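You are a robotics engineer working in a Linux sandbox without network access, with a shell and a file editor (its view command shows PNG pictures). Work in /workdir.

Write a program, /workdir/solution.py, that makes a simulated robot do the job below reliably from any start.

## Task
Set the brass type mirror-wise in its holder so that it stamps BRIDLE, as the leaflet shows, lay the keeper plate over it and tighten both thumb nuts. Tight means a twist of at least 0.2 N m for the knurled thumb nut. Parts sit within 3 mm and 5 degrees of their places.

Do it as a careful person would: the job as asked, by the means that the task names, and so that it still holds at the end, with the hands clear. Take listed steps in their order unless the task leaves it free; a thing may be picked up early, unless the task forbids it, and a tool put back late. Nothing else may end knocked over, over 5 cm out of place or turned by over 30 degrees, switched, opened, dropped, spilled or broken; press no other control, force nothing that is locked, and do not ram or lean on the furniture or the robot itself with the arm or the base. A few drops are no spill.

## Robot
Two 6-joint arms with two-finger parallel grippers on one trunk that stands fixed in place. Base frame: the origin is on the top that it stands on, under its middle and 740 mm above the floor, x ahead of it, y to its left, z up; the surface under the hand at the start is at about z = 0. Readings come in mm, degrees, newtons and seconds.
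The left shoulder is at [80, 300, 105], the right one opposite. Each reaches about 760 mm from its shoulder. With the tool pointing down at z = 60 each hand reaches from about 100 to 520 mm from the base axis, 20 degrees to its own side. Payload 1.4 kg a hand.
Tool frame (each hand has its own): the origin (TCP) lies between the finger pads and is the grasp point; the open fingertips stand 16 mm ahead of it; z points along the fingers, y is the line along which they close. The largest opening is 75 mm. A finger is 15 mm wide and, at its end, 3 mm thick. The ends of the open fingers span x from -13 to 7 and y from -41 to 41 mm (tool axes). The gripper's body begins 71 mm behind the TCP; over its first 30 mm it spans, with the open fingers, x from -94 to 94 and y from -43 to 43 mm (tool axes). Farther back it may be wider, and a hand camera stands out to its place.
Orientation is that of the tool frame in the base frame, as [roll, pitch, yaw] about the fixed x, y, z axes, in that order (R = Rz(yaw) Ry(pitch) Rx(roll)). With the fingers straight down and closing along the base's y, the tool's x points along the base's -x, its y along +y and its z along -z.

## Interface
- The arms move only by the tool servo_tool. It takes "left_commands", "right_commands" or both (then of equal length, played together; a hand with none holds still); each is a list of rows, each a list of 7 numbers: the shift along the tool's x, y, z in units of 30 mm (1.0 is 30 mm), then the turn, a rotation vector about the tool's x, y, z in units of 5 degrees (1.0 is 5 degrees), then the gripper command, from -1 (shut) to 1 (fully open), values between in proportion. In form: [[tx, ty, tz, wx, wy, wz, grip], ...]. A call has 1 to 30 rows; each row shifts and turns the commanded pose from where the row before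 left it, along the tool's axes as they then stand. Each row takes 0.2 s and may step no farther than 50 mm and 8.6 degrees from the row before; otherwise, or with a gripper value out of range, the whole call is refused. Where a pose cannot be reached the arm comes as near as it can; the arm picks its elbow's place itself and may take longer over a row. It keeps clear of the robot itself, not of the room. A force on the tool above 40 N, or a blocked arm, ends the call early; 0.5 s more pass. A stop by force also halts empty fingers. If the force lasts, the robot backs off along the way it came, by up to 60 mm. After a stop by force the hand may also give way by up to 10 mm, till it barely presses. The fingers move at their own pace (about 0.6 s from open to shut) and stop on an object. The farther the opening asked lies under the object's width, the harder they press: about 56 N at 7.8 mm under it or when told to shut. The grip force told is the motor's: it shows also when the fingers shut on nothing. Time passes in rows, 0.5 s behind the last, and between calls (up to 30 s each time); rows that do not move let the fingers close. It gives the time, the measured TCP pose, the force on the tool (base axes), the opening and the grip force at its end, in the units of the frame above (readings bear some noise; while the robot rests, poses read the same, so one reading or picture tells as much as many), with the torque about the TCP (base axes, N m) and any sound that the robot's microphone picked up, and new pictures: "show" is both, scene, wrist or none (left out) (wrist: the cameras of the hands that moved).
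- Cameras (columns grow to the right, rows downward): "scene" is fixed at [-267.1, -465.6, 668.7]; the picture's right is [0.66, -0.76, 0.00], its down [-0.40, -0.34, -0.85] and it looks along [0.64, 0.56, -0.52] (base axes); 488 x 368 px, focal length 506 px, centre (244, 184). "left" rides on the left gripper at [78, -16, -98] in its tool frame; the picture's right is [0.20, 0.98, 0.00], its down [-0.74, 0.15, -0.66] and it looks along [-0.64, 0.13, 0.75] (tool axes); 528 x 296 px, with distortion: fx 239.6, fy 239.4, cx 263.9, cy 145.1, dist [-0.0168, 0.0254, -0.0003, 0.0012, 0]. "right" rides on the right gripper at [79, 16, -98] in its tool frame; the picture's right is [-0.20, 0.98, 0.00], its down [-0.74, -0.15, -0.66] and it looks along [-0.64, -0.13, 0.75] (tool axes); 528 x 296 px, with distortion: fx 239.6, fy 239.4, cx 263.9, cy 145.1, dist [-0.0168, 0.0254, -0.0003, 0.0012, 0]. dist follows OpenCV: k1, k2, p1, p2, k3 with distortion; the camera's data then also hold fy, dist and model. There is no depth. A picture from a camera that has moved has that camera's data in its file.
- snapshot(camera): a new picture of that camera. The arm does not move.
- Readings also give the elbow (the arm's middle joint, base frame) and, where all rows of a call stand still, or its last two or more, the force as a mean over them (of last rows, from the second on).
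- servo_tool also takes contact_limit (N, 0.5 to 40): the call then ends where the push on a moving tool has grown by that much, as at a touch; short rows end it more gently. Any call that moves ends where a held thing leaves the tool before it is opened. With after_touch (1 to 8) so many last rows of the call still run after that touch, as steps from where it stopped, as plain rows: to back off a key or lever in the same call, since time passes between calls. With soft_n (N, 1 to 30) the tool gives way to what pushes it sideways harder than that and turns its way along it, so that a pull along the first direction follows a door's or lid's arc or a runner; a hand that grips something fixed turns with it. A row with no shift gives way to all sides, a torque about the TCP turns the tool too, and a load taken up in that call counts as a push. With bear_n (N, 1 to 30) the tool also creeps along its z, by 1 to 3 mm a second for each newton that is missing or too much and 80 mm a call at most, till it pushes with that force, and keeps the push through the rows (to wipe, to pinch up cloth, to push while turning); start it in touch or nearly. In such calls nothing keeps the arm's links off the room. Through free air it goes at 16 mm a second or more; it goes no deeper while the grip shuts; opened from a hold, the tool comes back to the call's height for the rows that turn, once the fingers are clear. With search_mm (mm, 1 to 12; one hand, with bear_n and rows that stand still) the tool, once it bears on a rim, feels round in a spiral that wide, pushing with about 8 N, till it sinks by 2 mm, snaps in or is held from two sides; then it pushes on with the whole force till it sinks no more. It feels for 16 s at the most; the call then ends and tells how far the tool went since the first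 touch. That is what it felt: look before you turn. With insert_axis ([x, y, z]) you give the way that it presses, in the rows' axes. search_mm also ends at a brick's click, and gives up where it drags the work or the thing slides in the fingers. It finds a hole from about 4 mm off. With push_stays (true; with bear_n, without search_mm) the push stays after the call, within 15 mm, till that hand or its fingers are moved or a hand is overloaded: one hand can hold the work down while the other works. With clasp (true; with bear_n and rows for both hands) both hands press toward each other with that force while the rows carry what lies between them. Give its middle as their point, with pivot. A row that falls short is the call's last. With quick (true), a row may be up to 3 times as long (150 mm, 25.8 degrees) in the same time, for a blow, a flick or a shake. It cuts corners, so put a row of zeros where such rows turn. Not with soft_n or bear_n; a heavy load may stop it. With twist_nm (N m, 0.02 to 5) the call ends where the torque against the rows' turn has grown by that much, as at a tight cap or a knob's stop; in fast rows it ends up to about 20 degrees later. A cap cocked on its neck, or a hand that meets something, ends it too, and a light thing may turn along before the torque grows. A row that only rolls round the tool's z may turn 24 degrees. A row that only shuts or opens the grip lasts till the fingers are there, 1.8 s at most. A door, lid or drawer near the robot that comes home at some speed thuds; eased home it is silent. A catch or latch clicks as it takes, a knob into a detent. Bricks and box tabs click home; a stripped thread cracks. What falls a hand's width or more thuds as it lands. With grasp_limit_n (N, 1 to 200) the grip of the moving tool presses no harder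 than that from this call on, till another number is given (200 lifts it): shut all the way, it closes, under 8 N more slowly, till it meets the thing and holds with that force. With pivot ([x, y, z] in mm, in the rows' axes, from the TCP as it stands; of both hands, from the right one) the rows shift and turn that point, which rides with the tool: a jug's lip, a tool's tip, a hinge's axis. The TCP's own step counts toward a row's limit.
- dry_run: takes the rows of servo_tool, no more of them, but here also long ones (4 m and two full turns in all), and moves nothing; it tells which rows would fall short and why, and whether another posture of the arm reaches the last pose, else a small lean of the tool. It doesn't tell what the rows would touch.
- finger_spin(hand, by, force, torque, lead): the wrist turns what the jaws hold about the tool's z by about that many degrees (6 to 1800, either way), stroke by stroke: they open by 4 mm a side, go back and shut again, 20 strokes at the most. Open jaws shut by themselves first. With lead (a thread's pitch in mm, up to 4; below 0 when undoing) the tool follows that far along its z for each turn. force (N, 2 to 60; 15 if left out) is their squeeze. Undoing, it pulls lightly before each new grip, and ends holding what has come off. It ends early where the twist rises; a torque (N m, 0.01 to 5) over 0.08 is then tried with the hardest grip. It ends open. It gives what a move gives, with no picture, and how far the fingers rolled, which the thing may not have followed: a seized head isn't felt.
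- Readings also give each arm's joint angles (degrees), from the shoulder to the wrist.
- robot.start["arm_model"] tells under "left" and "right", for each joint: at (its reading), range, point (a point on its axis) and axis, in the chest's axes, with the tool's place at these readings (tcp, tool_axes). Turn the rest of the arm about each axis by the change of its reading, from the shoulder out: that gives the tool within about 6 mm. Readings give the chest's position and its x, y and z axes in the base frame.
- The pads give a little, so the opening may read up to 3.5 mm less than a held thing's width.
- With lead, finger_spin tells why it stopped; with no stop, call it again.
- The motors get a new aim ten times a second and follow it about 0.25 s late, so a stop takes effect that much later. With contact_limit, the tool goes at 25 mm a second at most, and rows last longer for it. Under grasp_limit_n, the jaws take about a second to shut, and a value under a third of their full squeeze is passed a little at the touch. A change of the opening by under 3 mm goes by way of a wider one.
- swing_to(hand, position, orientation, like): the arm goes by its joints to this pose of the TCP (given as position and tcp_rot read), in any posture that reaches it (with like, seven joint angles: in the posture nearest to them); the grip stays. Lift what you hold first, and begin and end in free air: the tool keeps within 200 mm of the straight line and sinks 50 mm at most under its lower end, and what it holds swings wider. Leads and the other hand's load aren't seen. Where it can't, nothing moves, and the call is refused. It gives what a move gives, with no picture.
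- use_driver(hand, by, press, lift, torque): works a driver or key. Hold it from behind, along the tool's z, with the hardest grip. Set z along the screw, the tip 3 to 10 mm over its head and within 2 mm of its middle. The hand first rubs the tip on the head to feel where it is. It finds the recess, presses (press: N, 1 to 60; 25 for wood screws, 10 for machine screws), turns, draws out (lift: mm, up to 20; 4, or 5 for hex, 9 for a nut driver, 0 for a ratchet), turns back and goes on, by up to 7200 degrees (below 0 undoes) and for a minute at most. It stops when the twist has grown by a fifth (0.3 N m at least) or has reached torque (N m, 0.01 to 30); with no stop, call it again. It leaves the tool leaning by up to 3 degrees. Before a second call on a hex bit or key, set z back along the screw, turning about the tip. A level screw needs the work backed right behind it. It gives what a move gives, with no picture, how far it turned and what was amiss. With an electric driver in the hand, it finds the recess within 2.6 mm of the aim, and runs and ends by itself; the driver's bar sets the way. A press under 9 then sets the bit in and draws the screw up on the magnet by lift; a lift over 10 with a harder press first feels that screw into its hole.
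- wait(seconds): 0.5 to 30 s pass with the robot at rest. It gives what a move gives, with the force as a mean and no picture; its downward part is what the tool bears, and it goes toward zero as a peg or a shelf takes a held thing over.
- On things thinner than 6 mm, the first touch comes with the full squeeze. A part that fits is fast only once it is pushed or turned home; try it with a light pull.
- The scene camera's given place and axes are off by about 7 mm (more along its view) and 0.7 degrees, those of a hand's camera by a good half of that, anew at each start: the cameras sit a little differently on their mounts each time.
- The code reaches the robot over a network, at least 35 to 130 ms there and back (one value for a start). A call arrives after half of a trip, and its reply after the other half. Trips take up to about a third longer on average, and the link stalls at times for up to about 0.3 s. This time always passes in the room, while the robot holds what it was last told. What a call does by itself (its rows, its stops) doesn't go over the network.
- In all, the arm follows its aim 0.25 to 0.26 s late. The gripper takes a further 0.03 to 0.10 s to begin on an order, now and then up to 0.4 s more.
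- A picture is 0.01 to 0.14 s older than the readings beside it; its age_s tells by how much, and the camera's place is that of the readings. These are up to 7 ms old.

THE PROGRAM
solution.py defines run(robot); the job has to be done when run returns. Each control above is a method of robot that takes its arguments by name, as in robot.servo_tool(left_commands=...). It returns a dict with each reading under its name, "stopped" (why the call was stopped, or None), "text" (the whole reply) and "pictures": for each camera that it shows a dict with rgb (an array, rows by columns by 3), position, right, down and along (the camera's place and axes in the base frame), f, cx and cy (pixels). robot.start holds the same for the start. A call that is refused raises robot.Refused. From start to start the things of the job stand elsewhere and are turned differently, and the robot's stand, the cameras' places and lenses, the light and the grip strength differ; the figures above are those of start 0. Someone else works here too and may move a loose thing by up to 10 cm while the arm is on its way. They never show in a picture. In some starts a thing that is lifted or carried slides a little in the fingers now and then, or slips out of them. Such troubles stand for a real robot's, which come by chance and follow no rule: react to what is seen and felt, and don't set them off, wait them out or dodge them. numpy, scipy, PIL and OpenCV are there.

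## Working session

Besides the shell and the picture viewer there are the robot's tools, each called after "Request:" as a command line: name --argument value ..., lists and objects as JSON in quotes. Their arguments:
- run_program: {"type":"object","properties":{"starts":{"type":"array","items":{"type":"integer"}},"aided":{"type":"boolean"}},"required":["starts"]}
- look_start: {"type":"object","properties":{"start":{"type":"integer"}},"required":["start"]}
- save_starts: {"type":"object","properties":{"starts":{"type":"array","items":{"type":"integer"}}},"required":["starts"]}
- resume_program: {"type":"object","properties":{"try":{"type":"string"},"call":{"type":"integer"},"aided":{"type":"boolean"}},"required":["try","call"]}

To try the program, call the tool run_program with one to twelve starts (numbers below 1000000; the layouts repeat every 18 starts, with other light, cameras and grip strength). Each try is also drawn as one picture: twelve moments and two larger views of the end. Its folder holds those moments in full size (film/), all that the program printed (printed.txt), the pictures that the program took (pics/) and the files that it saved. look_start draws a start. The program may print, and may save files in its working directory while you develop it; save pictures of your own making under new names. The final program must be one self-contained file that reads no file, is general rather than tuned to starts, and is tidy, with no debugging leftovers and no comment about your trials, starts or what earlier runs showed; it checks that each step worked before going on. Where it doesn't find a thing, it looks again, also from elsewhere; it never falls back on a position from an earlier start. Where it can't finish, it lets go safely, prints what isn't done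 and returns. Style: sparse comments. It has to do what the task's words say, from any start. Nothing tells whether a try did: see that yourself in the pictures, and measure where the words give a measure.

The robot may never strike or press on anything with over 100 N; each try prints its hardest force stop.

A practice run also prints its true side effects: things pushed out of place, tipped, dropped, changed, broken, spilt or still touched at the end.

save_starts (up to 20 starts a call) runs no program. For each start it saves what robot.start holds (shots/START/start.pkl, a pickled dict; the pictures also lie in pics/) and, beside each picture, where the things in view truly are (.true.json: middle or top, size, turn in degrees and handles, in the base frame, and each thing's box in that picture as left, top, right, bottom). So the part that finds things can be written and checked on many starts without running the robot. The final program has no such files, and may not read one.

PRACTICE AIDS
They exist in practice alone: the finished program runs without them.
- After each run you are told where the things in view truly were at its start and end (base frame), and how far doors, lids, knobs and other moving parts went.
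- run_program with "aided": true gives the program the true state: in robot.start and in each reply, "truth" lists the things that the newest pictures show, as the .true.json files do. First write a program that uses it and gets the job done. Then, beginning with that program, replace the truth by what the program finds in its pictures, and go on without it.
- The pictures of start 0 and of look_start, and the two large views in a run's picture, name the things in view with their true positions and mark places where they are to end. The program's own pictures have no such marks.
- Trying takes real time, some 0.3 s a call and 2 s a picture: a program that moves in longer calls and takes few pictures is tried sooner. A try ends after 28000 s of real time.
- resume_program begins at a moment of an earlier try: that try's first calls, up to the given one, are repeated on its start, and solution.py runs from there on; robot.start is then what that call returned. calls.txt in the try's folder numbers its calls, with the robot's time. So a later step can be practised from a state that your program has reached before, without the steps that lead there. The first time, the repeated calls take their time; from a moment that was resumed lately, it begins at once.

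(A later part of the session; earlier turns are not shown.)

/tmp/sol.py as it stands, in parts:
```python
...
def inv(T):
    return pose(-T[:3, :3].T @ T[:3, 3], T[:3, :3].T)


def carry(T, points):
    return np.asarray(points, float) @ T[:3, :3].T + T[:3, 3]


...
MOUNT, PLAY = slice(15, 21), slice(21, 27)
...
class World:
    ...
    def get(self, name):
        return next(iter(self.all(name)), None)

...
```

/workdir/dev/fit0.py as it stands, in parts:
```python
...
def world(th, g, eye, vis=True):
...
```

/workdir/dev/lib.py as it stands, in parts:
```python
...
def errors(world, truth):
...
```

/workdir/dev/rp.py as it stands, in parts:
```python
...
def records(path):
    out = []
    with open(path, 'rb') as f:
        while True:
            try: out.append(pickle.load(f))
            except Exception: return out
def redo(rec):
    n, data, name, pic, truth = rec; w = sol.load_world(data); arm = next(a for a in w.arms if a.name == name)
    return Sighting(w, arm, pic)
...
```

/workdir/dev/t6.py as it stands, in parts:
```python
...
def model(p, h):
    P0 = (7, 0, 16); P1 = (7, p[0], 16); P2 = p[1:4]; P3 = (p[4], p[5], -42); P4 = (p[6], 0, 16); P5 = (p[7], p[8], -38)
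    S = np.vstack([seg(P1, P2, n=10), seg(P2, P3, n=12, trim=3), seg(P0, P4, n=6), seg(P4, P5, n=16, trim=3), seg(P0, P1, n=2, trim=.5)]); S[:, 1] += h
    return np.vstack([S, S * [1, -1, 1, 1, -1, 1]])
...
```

View /tmp/m.png

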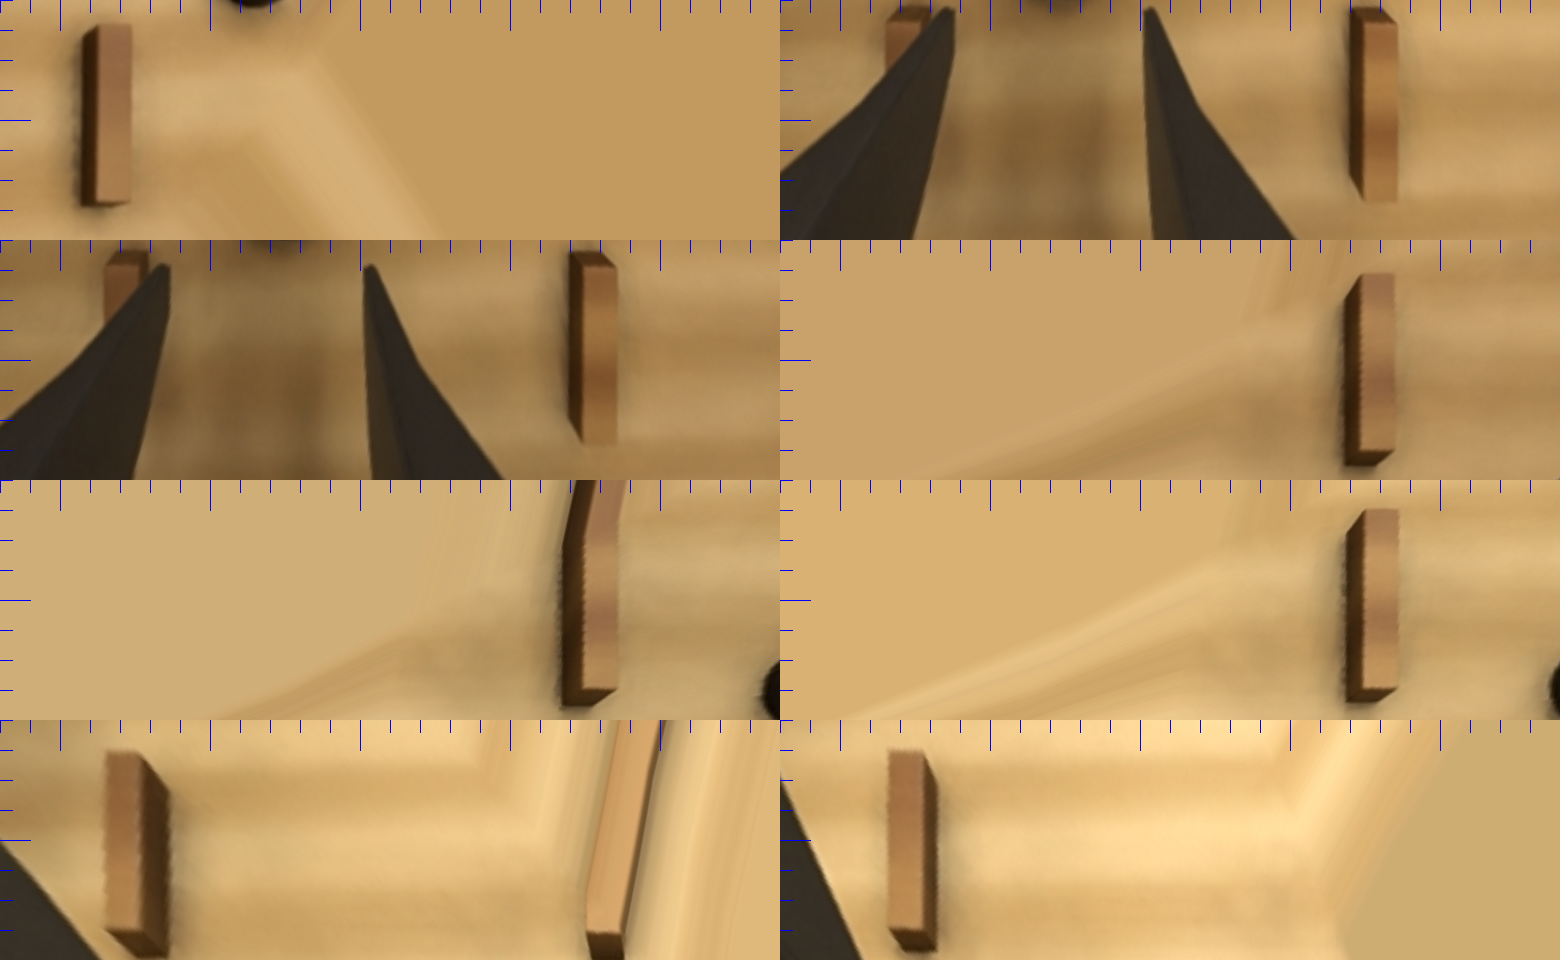

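```bash
cd /workdir; for s in 1 5; do cut -c1-200 runs/014_start$s/printed.txt | sed -n 5,36p; done
```

```text
[7] choose_grasp 
[7] pick plate left at [289.35 197.76] grasp [0. 0. 0.] cost 0
  [10] pic 5 l 0.3s holder 4.7,6.2,-0.6,-2 | nut 0.1,8.3,-0.2,0 | plate 4.1,9.6,-0.3,-1 | nut 4.9,3.4,-0.2,0 hints [('block', [501.0, 261.0]), ('block', [465.0, -100.0]), ('block', [334.0, -121.0]), (
    [11] move [  1.24 -12.25  -3.58   0.64   1.45  -4.05] -> [ 0.65 -0.82 -0.03 -0.    0.09  0.25] F [1.  0.4 0.8] 
    [12] move [  0.65  -0.82 -40.35  -0.     0.09   0.25] -> [-0.22  1.47 -1.53 -0.02 -0.03  0.25] F [ 0.2 -0.7 -0.1] {'contact_limit': 22}
    [13] move [-0.22  1.47 -6.53 -0.02 -0.03  0.25] -> [-0.62  0.54  0.38  0.1   0.16  0.06] F [ 1.7 -1.3  0.6] 
    [15] move [ 0.   0.  46.3  0.   0.   0. ] -> [ 1.31  0.07  7.1  -0.35 -0.57  0.1 ] F [-0.1  1.  -3. ] 
    [16] move [0.   0.   7.64 0.   0.   0.  ] -> [-0.71 -0.06  0.53  0.01  0.1  -0.1 ] F [-1.2 -0.4 -1.9] 
  [18] pic 6 l 1.0s holder 3.4,6.7,-0.5,-1 | leaflet@538,147,-92 | nut -0.1,8.0,-0.3,0 | plate* 2.8,7.2,0.5,-2 | nut 3.8,4.9,-0.2,0 hints [('block', [501.0, 261.0]), ('block', [465.0, -100.0]), ('bloc
plate [ 5.58  0.69 59.47] rot [-0.26 -0.58 -0.2 ] 45.5 [([416.0, 129.0, 72.0], -90.0, 1, {})]
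== checkpoint 18 hover
    [19] move [ -0.59   5.44 -11.48   0.58  -0.27  -0.16] -> [ 1.37  0.75  2.24  0.01 -0.71 -0.19] F [ 2.  -1.4 -2. ] 
    [20] move [ 1.37  0.75  2.24  0.01 -0.71 -0.19] -> [ 0.56 -0.55  1.62 -0.13 -0.19 -0.2 ] F [ 0.1  0.4 -1.6] 
    [21] move [ 0.56 -0.55  1.62 -0.13 -0.19 -0.2 ] -> [-0.42  0.45  0.29  0.11  0.18  0.2 ] F [ 0.8 -0.5 -2.3] 
  [22] pic 7 l 0.9s holder 3.4,6.7,-0.4,-1 | leaflet@538,147,-92 | nut -0.2,8.2,-0.3,0 | plate* 3.0,7.5,0.5,-1 | nut 3.9,5.0,-0.2,0 hints [('block', [501.0, 261.0]), ('block', [465.0, -100.0]), ('bloc
plate [ 0.24  0.7  47.39] rot [-0.18 -0.09 -0.55] [([416.0, 134.0, 60.0], -91.0, 0, {})]
    [23] move [-0.72  0.23 -7.39  0.08 -0.18  0.19] -> [-0.46 -0.33 -1.71  0.09 -0.08  0.18] F [ 1.2 -0.8 -0.7] 
    [24] move [-0.46 -0.33 -1.71  0.09 -0.08  0.18] -> [ 0.35 -0.54 -0.01  0.1  -0.09 -0.23] F [-0.5 -0.9 -1.7] 
    [25] move [ 0.35 -0.54 -0.01  0.1  -0.09 -0.23] -> [-0.01  0.36  0.19 -0.16  0.25 -0.03] F [ 0.7  0.1 -0.7] 
  [26] pic 8 l 0.9s holder 3.4,6.8,-0.4,-2 | leaflet@538,147,-92 | nut -0.3,8.4,-0.3,0 | plate* 3.0,6.6,-0.0,-2 | nut 3.9,5.0,-0.2,0 hints [('block', [501.0, 261.0]), ('block', [465.0, -100.0]), ('blo
plate [-0.82  0.68 39.88] rot [ 0.05  0.2  -0.26] [([416.0, 136.0, 53.0], -90.0, 1, {})]
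    [27] press -> plate [-1.09  0.52 33.01] rot [ 0.15  0.19 -0.25] F [ 0.7 -0.6 -1. ] M [0.03 0.04 0.  ] 
    [28] press -> plate [-1.02  0.73 23.57] rot [ 0.64 -0.05 -0.15] F [ 1.9 -1.3  3.2] M [0.   0.15 0.02] 
  [29] pic 9 l 0.9s holder 3.4,6.8,-0.4,-1 | nut -0.4,8.3,-0.3,0 | plate* 3.0,6.9,-0.3,-2 | nut 3.9,5.0,-0.3,0 hints [('block', [501.0, 261.0]), ('block', [465.0, -100.0]), ('block', [334.0, -121.0]),
plate [-1.18  0.66 23.61] rot [ 0.52 -0.13 -0.24] [([416.0, 136.0, 37.0], -90.0, 1, {})]
    [32] move [ 0.    0.   33.27  0.    0.    0.  ] -> [ 2.98 -2.72  3.38 -0.51 -0.84 -0.14] F [ 0.1  0.  -0.9] 
  [33] pic 10 l 1.0s holder 3.9,5.4,-0.4,-1 | plate 3.5,5.5,-0.2,-2 | nut 4.3,3.8,-0.3,0 hints [('block', [501.0, 261.0]), ('block', [465.0, -100.0]), ('block', [334.0, -121.0]), ('block', [425.0, -16
[([416.0, 136.0, 33.0], -90.0, 0, {})]
[33] choose_grasp 
[33] pick nut left at [485.32 151.82] grasp [ 0.  0. 90.] cost 0
  [35] pic 11 l 0.3s holder 3.7,5.6,-0.3,-1 | plate 3.5,5.4,-0.3,-2 | nut 4.3,3.8,-0.3,0 | E 6.7,4.5,-0.1,-0 hints [('block', [465.0, -100.0]), ('block', [334.0, -121.0]), ('block', [425.0, -168.0]), 
    [36] move [-0.65  1.02 -6.19  0.51  0.88  0.37] -> [-0.86  0.15 -1.86  0.17  0.2  -0.24] F [-1.5  0.1 -0.7] 
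[7] choose_grasp 
[7] pick plate left at [319.6  137.43] grasp [ 0. 10.  0.] cost 10
  [10] pic 5 l 0.2s holder -14.3,3.5,-0.7,0 | plate -14.8,2.3,-0.4,0 hints [('block', [441.0, 322.0]), ('block', [528.0, 259.0])]
    [11] move [ 4.69 -9.76 -4.54 -2.82 -0.78  1.73] -> [ 0.52 -1.02 -0.2  -0.43  0.07  0.8 ] F [-1.4  3.3 -0.4] 
    [12] move [  0.52  -1.02 -40.62  -0.43   0.07   0.8 ] -> [-2.13  3.1  -1.16  0.55  0.82 -0.12] F [ 0.8 -0.3 -0.1] {'contact_limit': 22}
    [13] move [-2.13  3.1  -6.16  0.55  0.82 -0.12] -> [ 0.19 -0.32  0.84 -0.22 -0.3  -0.17] F [-0.3 -0.7  0.3] 
    [15] move [ 0.    0.   46.79  0.    0.    0.  ] -> [-0.3  -1.08  7.98 -0.38 -0.41 -0.16] F [-2.   2.3 -1.8] 
    [16] move [0.   0.   8.19 0.   0.   0.  ] -> [ 0.09 -0.09  1.19  0.   -0.1   0.08] F [ 0.4 -0.2 -2.2] 
  [18] pic 6 l 0.5s holder -14.3,2.5,-0.6,-0 | leaflet@570,93,-92 | nut -14.5,1.8,-0.4,0 | plate* -14.2,-0.1,0.2,-1 | E -14.0,2.6,-0.1,-1 hints [('block', [441.0, 322.0]), ('block', [528.0, 259.0]), (
plate [-4.49 -6.86 56.24] rot [  1.     1.49 179.49] 45.6 [([458.0, 92.0, 69.0], 90.0, 2, {})]
== checkpoint 18 hover
    [19] move [ 7.08 -4.05 -8.32 -1.49  0.99  1.45] -> [ 0.94 -0.3  -0.23  0.14 -0.08  0.11] F [-2.6  0.4 -2.1] 
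  [20] pic 7 l 0.2s holder -14.4,2.4,-0.5,-1 | leaflet@569,91,-92 | nut -14.4,1.8,-0.4,0 | plate* -14.5,0.7,-0.2,-1 | E -14.0,2.7,-0.1,-1 hints [('block', [441.0, 322.0]), ('block', [528.0, 259.0]), (
plate [-0.33 -1.13 47.81] rot [   0.19    0.12 -179.04] [([464.0, 87.0, 61.0], 91.0, 1, {})]
    [21] move [ 1.19 -0.3  -7.82 -0.12  0.19 -0.03] -> [-1.78  1.21 -1.56 -0.03  0.39 -0.08] F [-0.3  0.8 -1.7] 
    [22] move [-1.78  1.21 -1.56 -0.03  0.39 -0.08] -> [-0.16 -0.21  0.62 -0.1  -0.2  -0.05] F [ 1.2 -0.8 -2. ] 
  [23] pic 8 l 0.3s leaflet@569,90,-91 | nut -14.4,1.8,-0.3,0 | plate* -14.3,0.6,0.1,-0 | E -14.0,2.8,-0.1,-1 hints [('block', [441.0, 322.0]), ('block', [528.0, 259.0]), ('block', [215.0, 287.0])]
plate [-0.23  0.09 39.17] rot [   0.01    0.13 -178.9 ] [([465.0, 87.0, 52.0], 91.0, 1, {})]
    [24] press -> plate [-0.4   0.01 36.96] rot [   0.11    0.03 -178.97] F [ 3.  -0.4  3. ] M [0.31 0.04 0.03] 
    [25] press -> plate [ 1.08 -0.77 35.43] rot [   0.63   -0.74 -179.03] F [-2.   0.4  7.5] M [0.31 0.03 0.04] 
  [26] pic 9 l 0.3s holder -15.6,-0.7,-0.5,0 | leaflet@569,90,-91 | nut -14.4,1.7,-0.3,0 | plate* -15.1,0.2,-1.0,-1 | E -14.0,2.8,-0.1,-1 hints [('block', [441.0, 322.0]), ('block', [528.0, 259.0]), (
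plate [-2.79  0.59 35.98] rot [   0.74   -0.61 -179.94] [([465.0, 87.0, 50.0], 91.0, 0, {})]
Trying again: plate not down.
    [27] move [ 0.   0.  20.5  0.   0.   0. ] -> [ 0.45 -0.04 13.79 -0.09 -0.2  -0.06] F [-2.9  0.3 -1.9] 
    [28] move [ 0.    0.   13.53  0.    0.    0.  ] -> [-1.78  0.16  1.77  0.01 -0.01 -0.01] F [-2.9  1.1 -2.2] 
  [30] pic 10 l 0.2s holder -15.1,-0.1,-0.5,-1 | leaflet@569,90,-91 | nut -14.4,1.6,-0.3,0 | plate* -14.7,-1.0,-0.2,-1 | E -14.0,2.8,-0.1,-1 hints [('block', [441.0, 322.0]), ('block', [528.0, 259.0])
plate [-0.11 -0.73 48.86] rot [  -0.75    0.38 -179.05] 45.6 [([464.0, 86.0, 62.0], 91.0, 2, {})]
== checkpoint 30 hover
    [31] move [ 0.49  0.01 -0.87 -0.38 -0.74 -0.11] -> [-0.3  -0.47  0.86 -0.29 -0.55 -0.16] F [ 2.9 -1.2 -0.8] 
    [32] move [-0.3  -0.47  0.86 -0.29 -0.55 -0.16] -> [ 0.1  -0.67  3.23 -0.11 -0.07  0.02] F [ 1.  -0.6 -1.2] 
    [33] move [ 0.1  -0.67  3.23 -0.11 -0.07  0.02] -> [ 0.5  -0.07  2.73 -0.1  -0.16  0.04] F [-0.1  0.5 -1.3] 
    [34] move [ 0.5  -0.07  2.73 -0.1  -0.16  0.04] -> [ 0.08 -0.62 -0.64 -0.01  0.03 -0.  ] F [-2.7  0.2 -2.3] 
```

```bash
cd /workdir/dev; python3 rp.py 014_start1 2 2 6 8 9 10 >/dev/null; cp /tmp/m.png /tmp/m1.png; python3 rp.py 014_start5 2 2 7 8 9 10 > /dev/null
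```

```text
(no output)
```

View /tmp/m1.png

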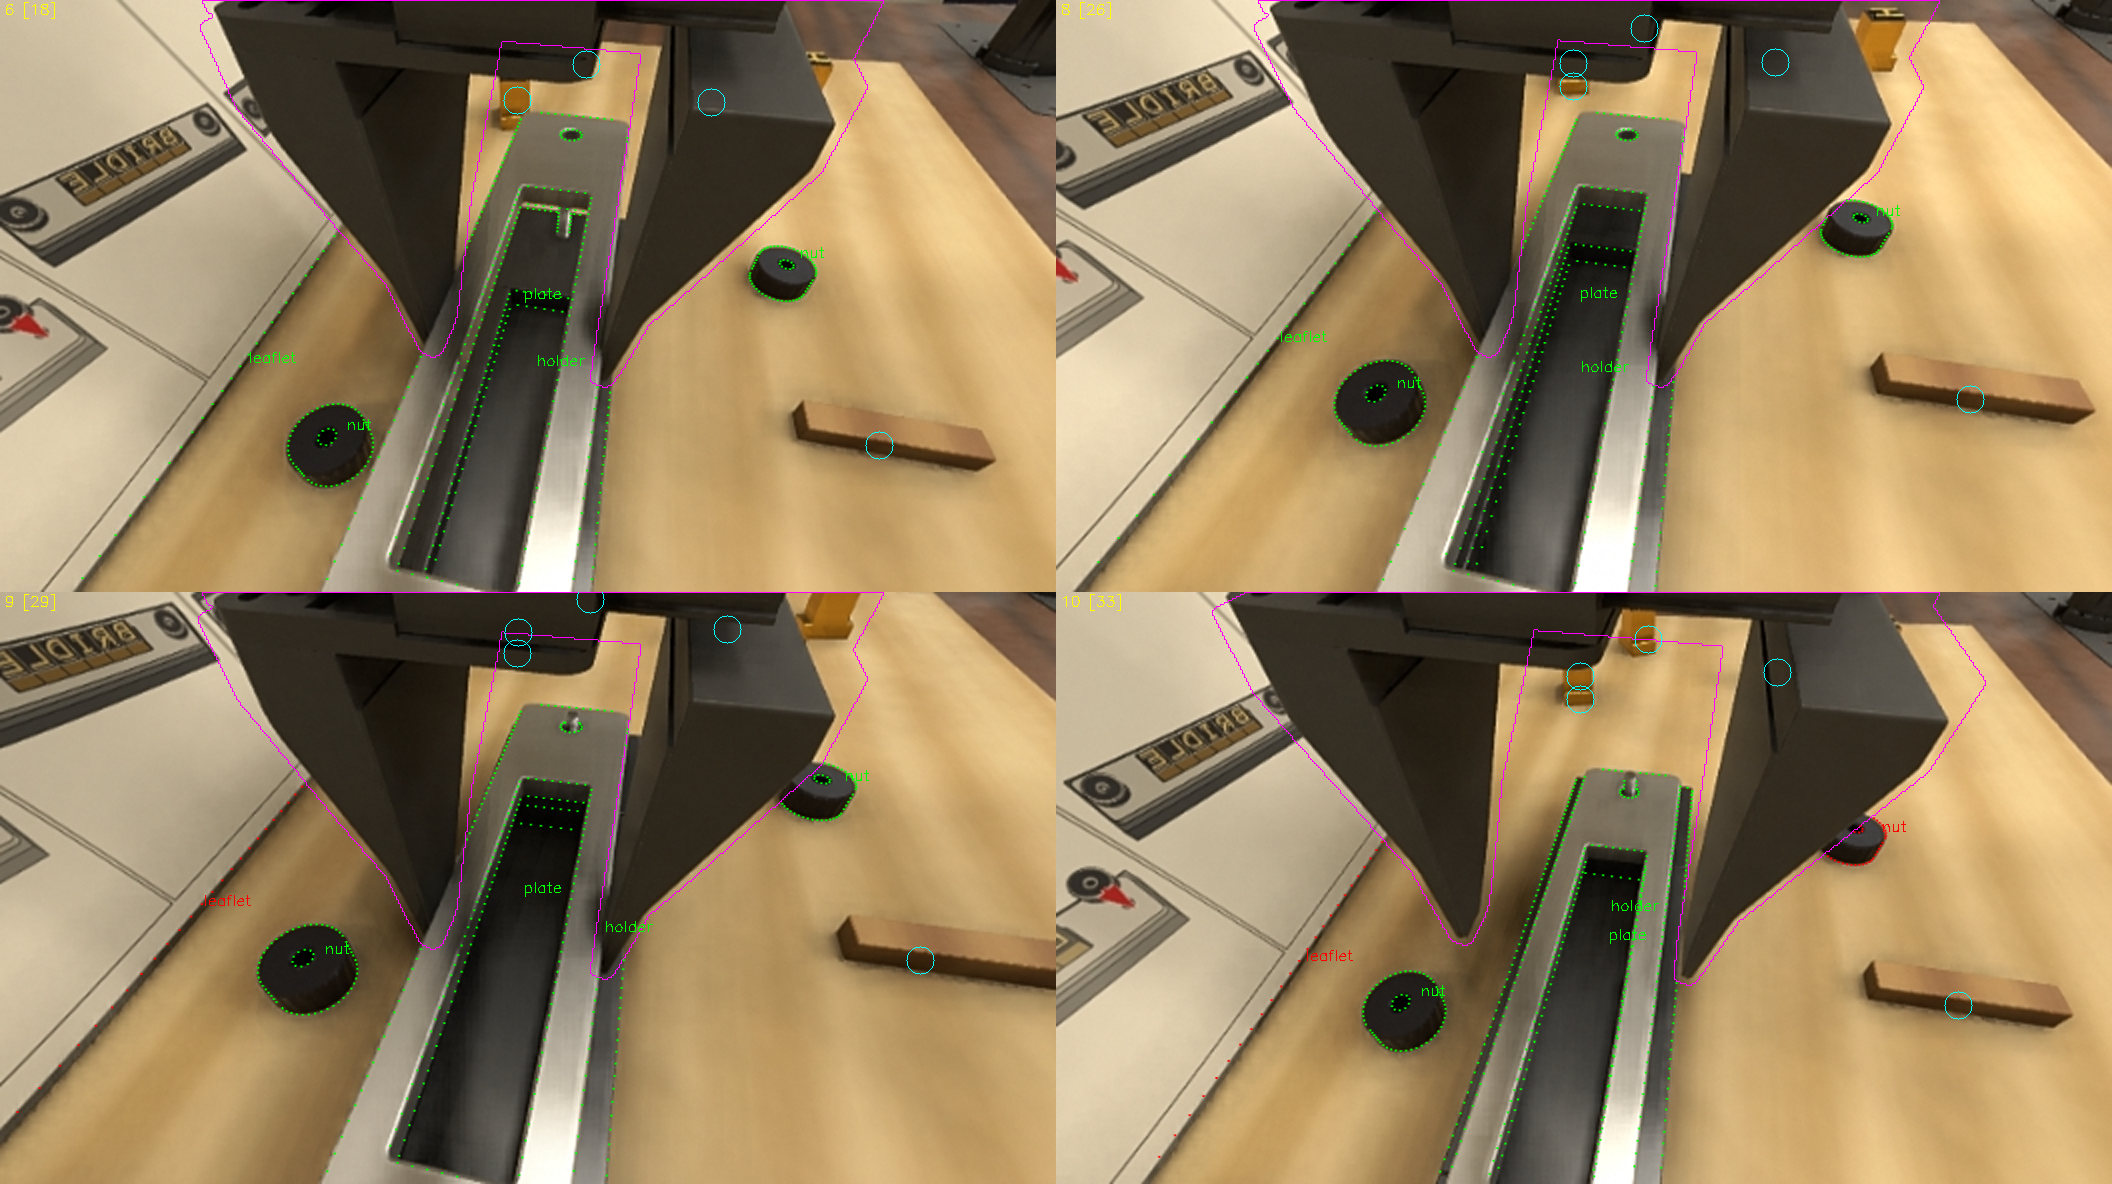

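View /tmp/m.png

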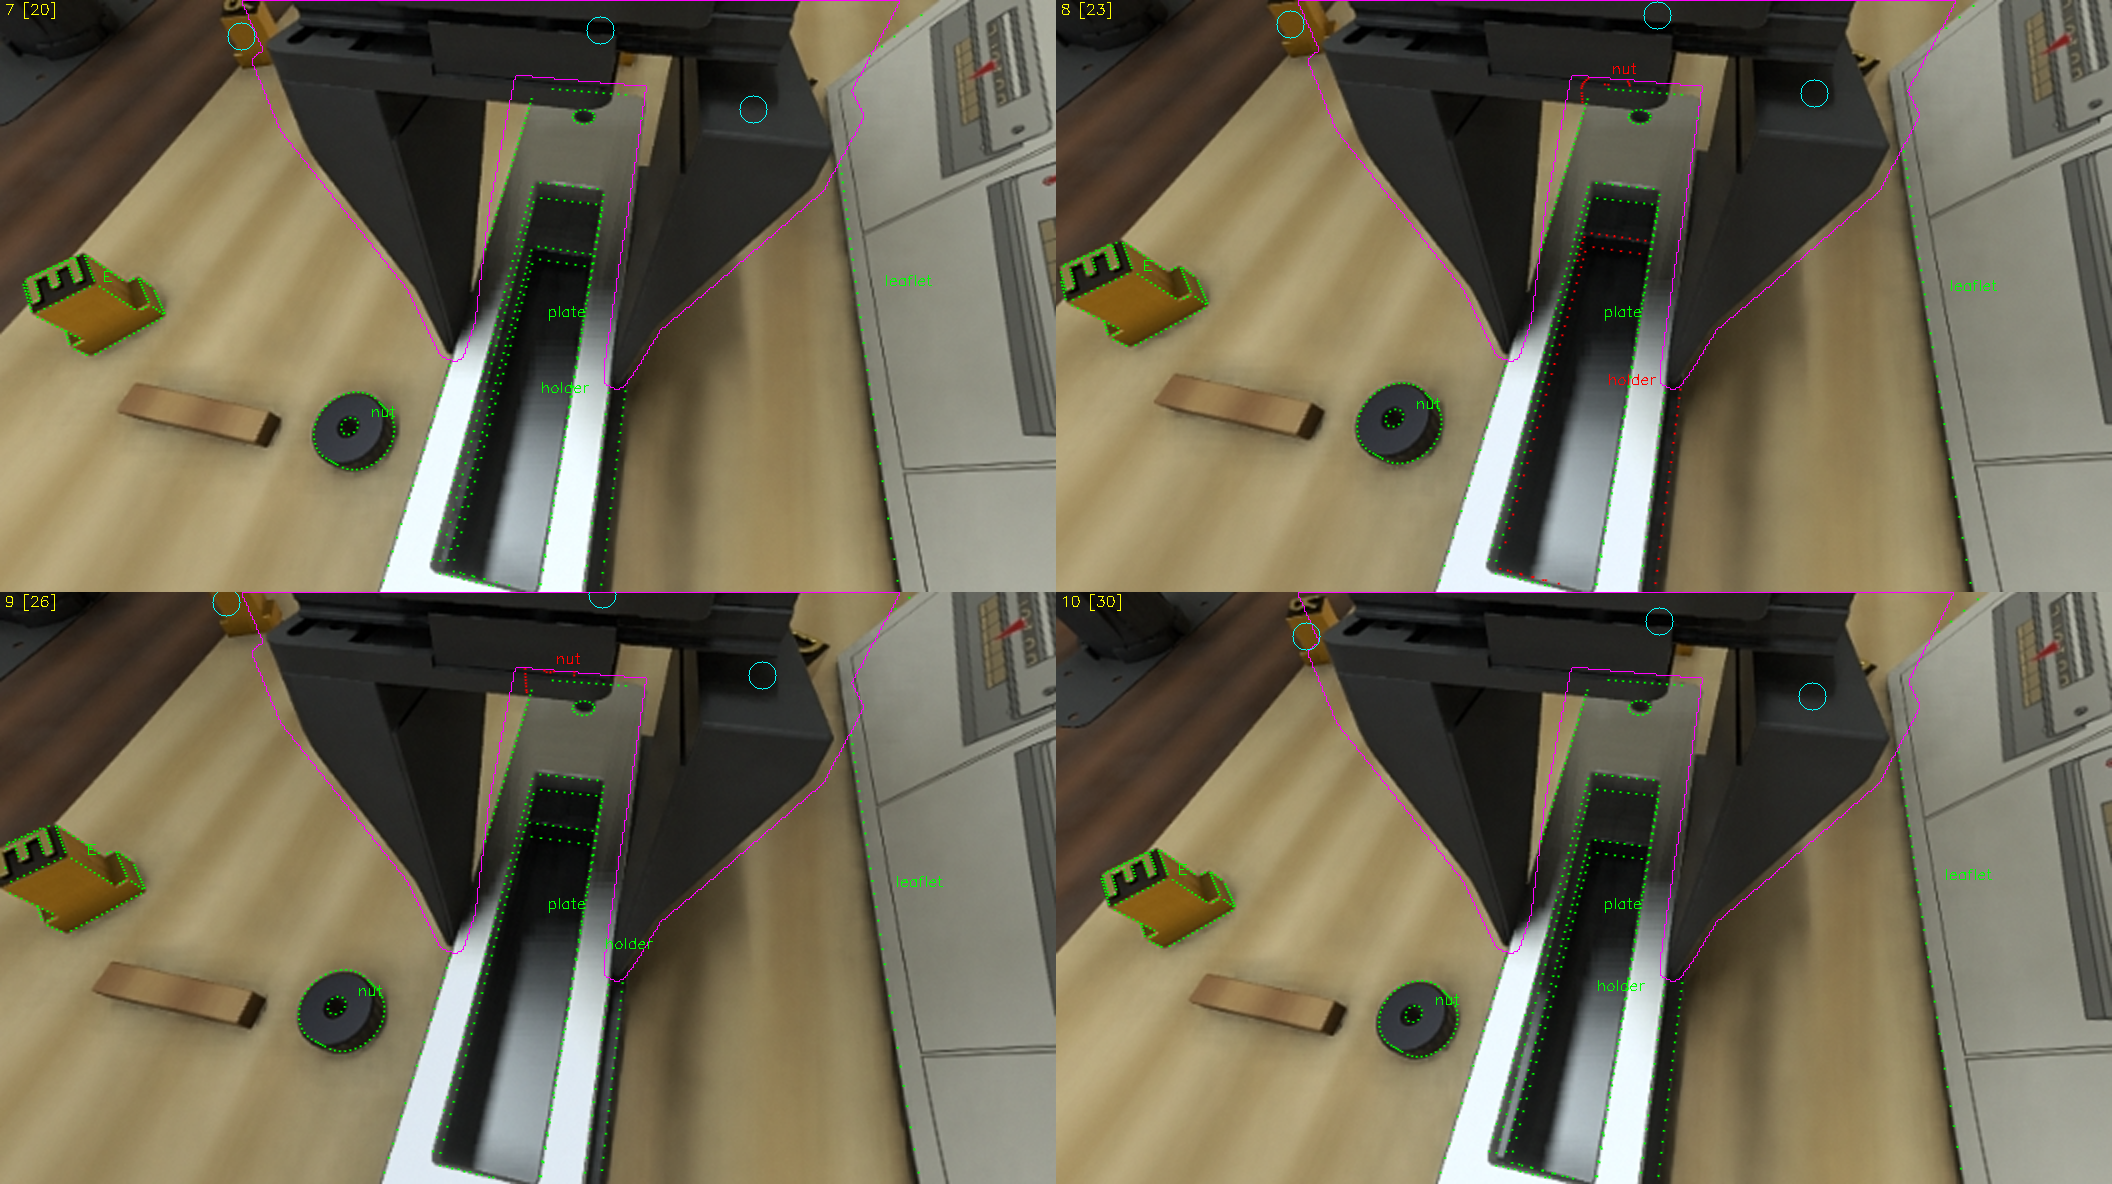

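```bash
cd /workdir/dev; cat > t14.py <<'E'
from rp import *
for run,ids in (('014_start1',(6,7,8,9)),('014_start11',(6,7,8,9)),('014_start5',(6,7,8,9,10,11,12,13))):
    R=records(f'/workdir/runs/{run}/sight.pkl')
    for i in ids:
        S=redo(R[i-1]); a=S.arm; p=S.world.get('plate'); h=S.world.get('holder')
        if p.hand: print(run,i,'tips in plate',carry(inv(p.pose),[(0,23,16),(0,-23,16)])[:,2],'tips in holder',carry(inv(h.pose)@a.tool,[(0,23,16),(0,-23,16)]).ravel(), 'fits',a.finger_fits, a.model.errors[MOUNT])
E
python3 t14.py; cut -c1-200 ../runs/014_start5/printed.txt | sed -n 37,50p
```

```text
014_start1 6 tips in plate [-1.35 -1.62] tips in holder [  6.03  23.76  58.02   5.61 -22.24  57.95] fits 2 [-3.3  -1.5   2.55  0.05 -0.21 -0.06]
014_start1 7 tips in plate [-1.34 -1.79] tips in holder [  0.86  23.8   45.98   0.13 -22.19  45.68] fits 2 [-3.33 -1.51  2.56  0.05 -0.2  -0.04]
014_start1 8 tips in plate [-1.33 -1.87] tips in holder [ -0.3   23.81  38.57  -0.82 -22.19  37.99] fits 2 [-3.36 -1.52  2.57  0.05 -0.19 -0.04]
014_start1 9 tips in plate [-1.32 -1.86] tips in holder [ -0.69  23.82  22.5   -1.15 -22.16  21.55] fits 2 [-3.35 -1.52  2.57  0.05 -0.19 -0.04]
014_start11 6 tips in plate [-0.78 -0.81] tips in holder [  2.45  24.3   56.24   2.59 -21.7   56.12] fits 2 [ 0.66 -2.21  8.39  0.08  0.01  0.1 ]
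014_start11 7 tips in plate [-0.79 -0.86] tips in holder [ -0.39  24.06  46.87  -0.85 -21.94  46.73] fits 2 [ 0.66 -2.21  8.4   0.08  0.01  0.1 ]
014_start11 8 tips in plate [-0.81 -0.81] tips in holder [ -0.79  22.81  38.37  -1.37 -23.18  38.32] fits 2 [ 0.67 -2.2   8.39  0.09  0.01  0.1 ]
014_start11 9 tips in plate [-0.83 -0.78] tips in holder [  0.27  23.58  21.44   0.06 -22.42  21.51] fits 2 [ 0.68 -2.19  8.39  0.09  0.01  0.1 ]
014_start5 6 tips in plate [3.3  2.81] tips in holder [ -4.4  -29.87  59.15  -3.95  16.13  59.44] fits 2 [ 2.85  0.41 -4.25 -0.08  0.11  0.01]
014_start5 7 tips in plate [3.49 2.81] tips in holder [  0.28 -24.08  51.23  -0.45  21.91  50.7 ] fits 2 [ 2.84  0.32 -4.25 -0.12  0.11 -0.  ]
014_start5 8 tips in plate [3.6  2.76] tips in holder [  0.43 -22.85  42.76  -0.41  23.14  41.93] fits 2 [ 2.84  0.31 -4.25 -0.13  0.12  0.  ]
014_start5 9 tips in plate [3.61 2.7 ] tips in holder [ -2.6  -22.4   39.3   -2.58  23.6   38.98] fits 2 [ 2.74  0.33 -4.26 -0.12  0.16  0.01]
014_start5 10 tips in plate [3.64 2.66] tips in holder [  0.51 -23.63  52.79  -0.2   22.34  51.22] fits 2 [ 2.79  0.31 -4.26 -0.13  0.13  0.01]
014_start5 11 tips in plate [3.66 2.64] tips in holder [  0.79 -23.14  52.73   0.02  22.84  51.85] fits 2 [ 2.8   0.31 -4.27 -0.13  0.13  0.01]
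014_start5 12 tips in plate [3.67 2.62] tips in holder [  1.36 -23.03  43.35   0.82  22.95  42.24] fits 2 [ 2.79  0.31 -4.27 -0.13  0.14  0.02]
014_start5 13 tips in plate [3.72 2.64] tips in holder [  1.42 -22.66  24.11   0.88  23.33  23.35] fits 2 [ 2.78  0.35 -4.27 -0.12  0.14  0.01]
  [35] pic 11 l 0.2s holder -14.9,0.2,-0.6,-1 | leaflet@569,90,-91 | nut -14.4,1.6,-0.3,0 | plate* -15.1,0.0,0.1,-1 | E -14.0,2.8,-0.1,-1 hints [('block', [441.0, 322.0]), ('block', [528.0, 259.0]), (
plate [ 0.16 -0.19 49.14] rot [   0.17    0.14 -178.96] [([465.0, 85.0, 62.0], 91.0, 1, {})]
    [36] move [ 0.25  0.19 -9.14 -0.14  0.17 -0.2 ] -> [-1.03 -0.58 -3.2   0.06  0.36 -0.25] F [-0.5 -0.2 -1.1] 
    [37] move [-1.03 -0.58 -3.2   0.06  0.36 -0.25] -> [ 0.87  1.25 -1.9   0.07  0.35  0.15] F [ 3.1 -0.7  0.2] 
    [38] move [ 0.87  1.25 -1.9   0.07  0.35  0.15] -> [ 0.08 -0.31 -1.43  0.08  0.25  0.07] F [-0.9 -1.  -1.5] 
    [39] move [ 0.08 -0.31 -1.43  0.08  0.25  0.07] -> [-0.61 -0.4   0.52 -0.01 -0.14 -0.04] F [-1.8 -0.3 -1.1] 
    [40] move [-0.61 -0.4   0.52 -0.01 -0.14 -0.04] -> [ 0.39  0.96  0.32 -0.11 -0.14  0.06] F [-1.2  0.1 -1.2] 
  [41] pic 12 l 0.2s holder -14.8,0.3,-0.6,-1 | leaflet@569,90,-91 | nut -14.4,1.6,-0.3,0 | plate* -14.9,-0.5,-0.4,-1 | E -14.0,2.8,-0.1,-1 hints [('block', [441.0, 322.0]), ('block', [528.0, 259.0]),
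plate [ 0.83 -0.09 39.65] rot [  -0.08    0.23 -179.25] [([465.0, 85.0, 53.0], 91.0, 1, {})]
    [42] press -> plate [ 0.26  0.96 34.63] rot [   0.11    0.13 -179.2 ] F [ 0.   0.7 -1.4] M [0.03 0.   0.01] 
    [43] press -> plate [ 0.81  1.01 20.18] rot [   0.31   -0.17 -179.24] F [1.2 0.1 1.2] M [-0.14 -0.02 -0.04] 
  [44] pic 13 l 0.2s holder -14.8,0.3,-0.7,-1 | leaflet@570,90,-91 | nut -14.4,1.5,-0.3,0 | plate* -14.5,0.4,0.3,-1 | E -14.0,2.8,-0.1,-1 hints [('block', [441.0, 322.0]), ('block', [528.0, 259.0]), (
plate [ 0.92  0.3  20.55] rot [   0.4    -0.25 -179.23] [([465.0, 84.0, 33.0], 91.0, 1, {})]
    [47] move [ 0.    0.   33.12  0.    0.    0.  ] -> [-1.91  0.33  1.72  0.11  0.18  0.05] F [-1.4  1.2 -0.4] 
```

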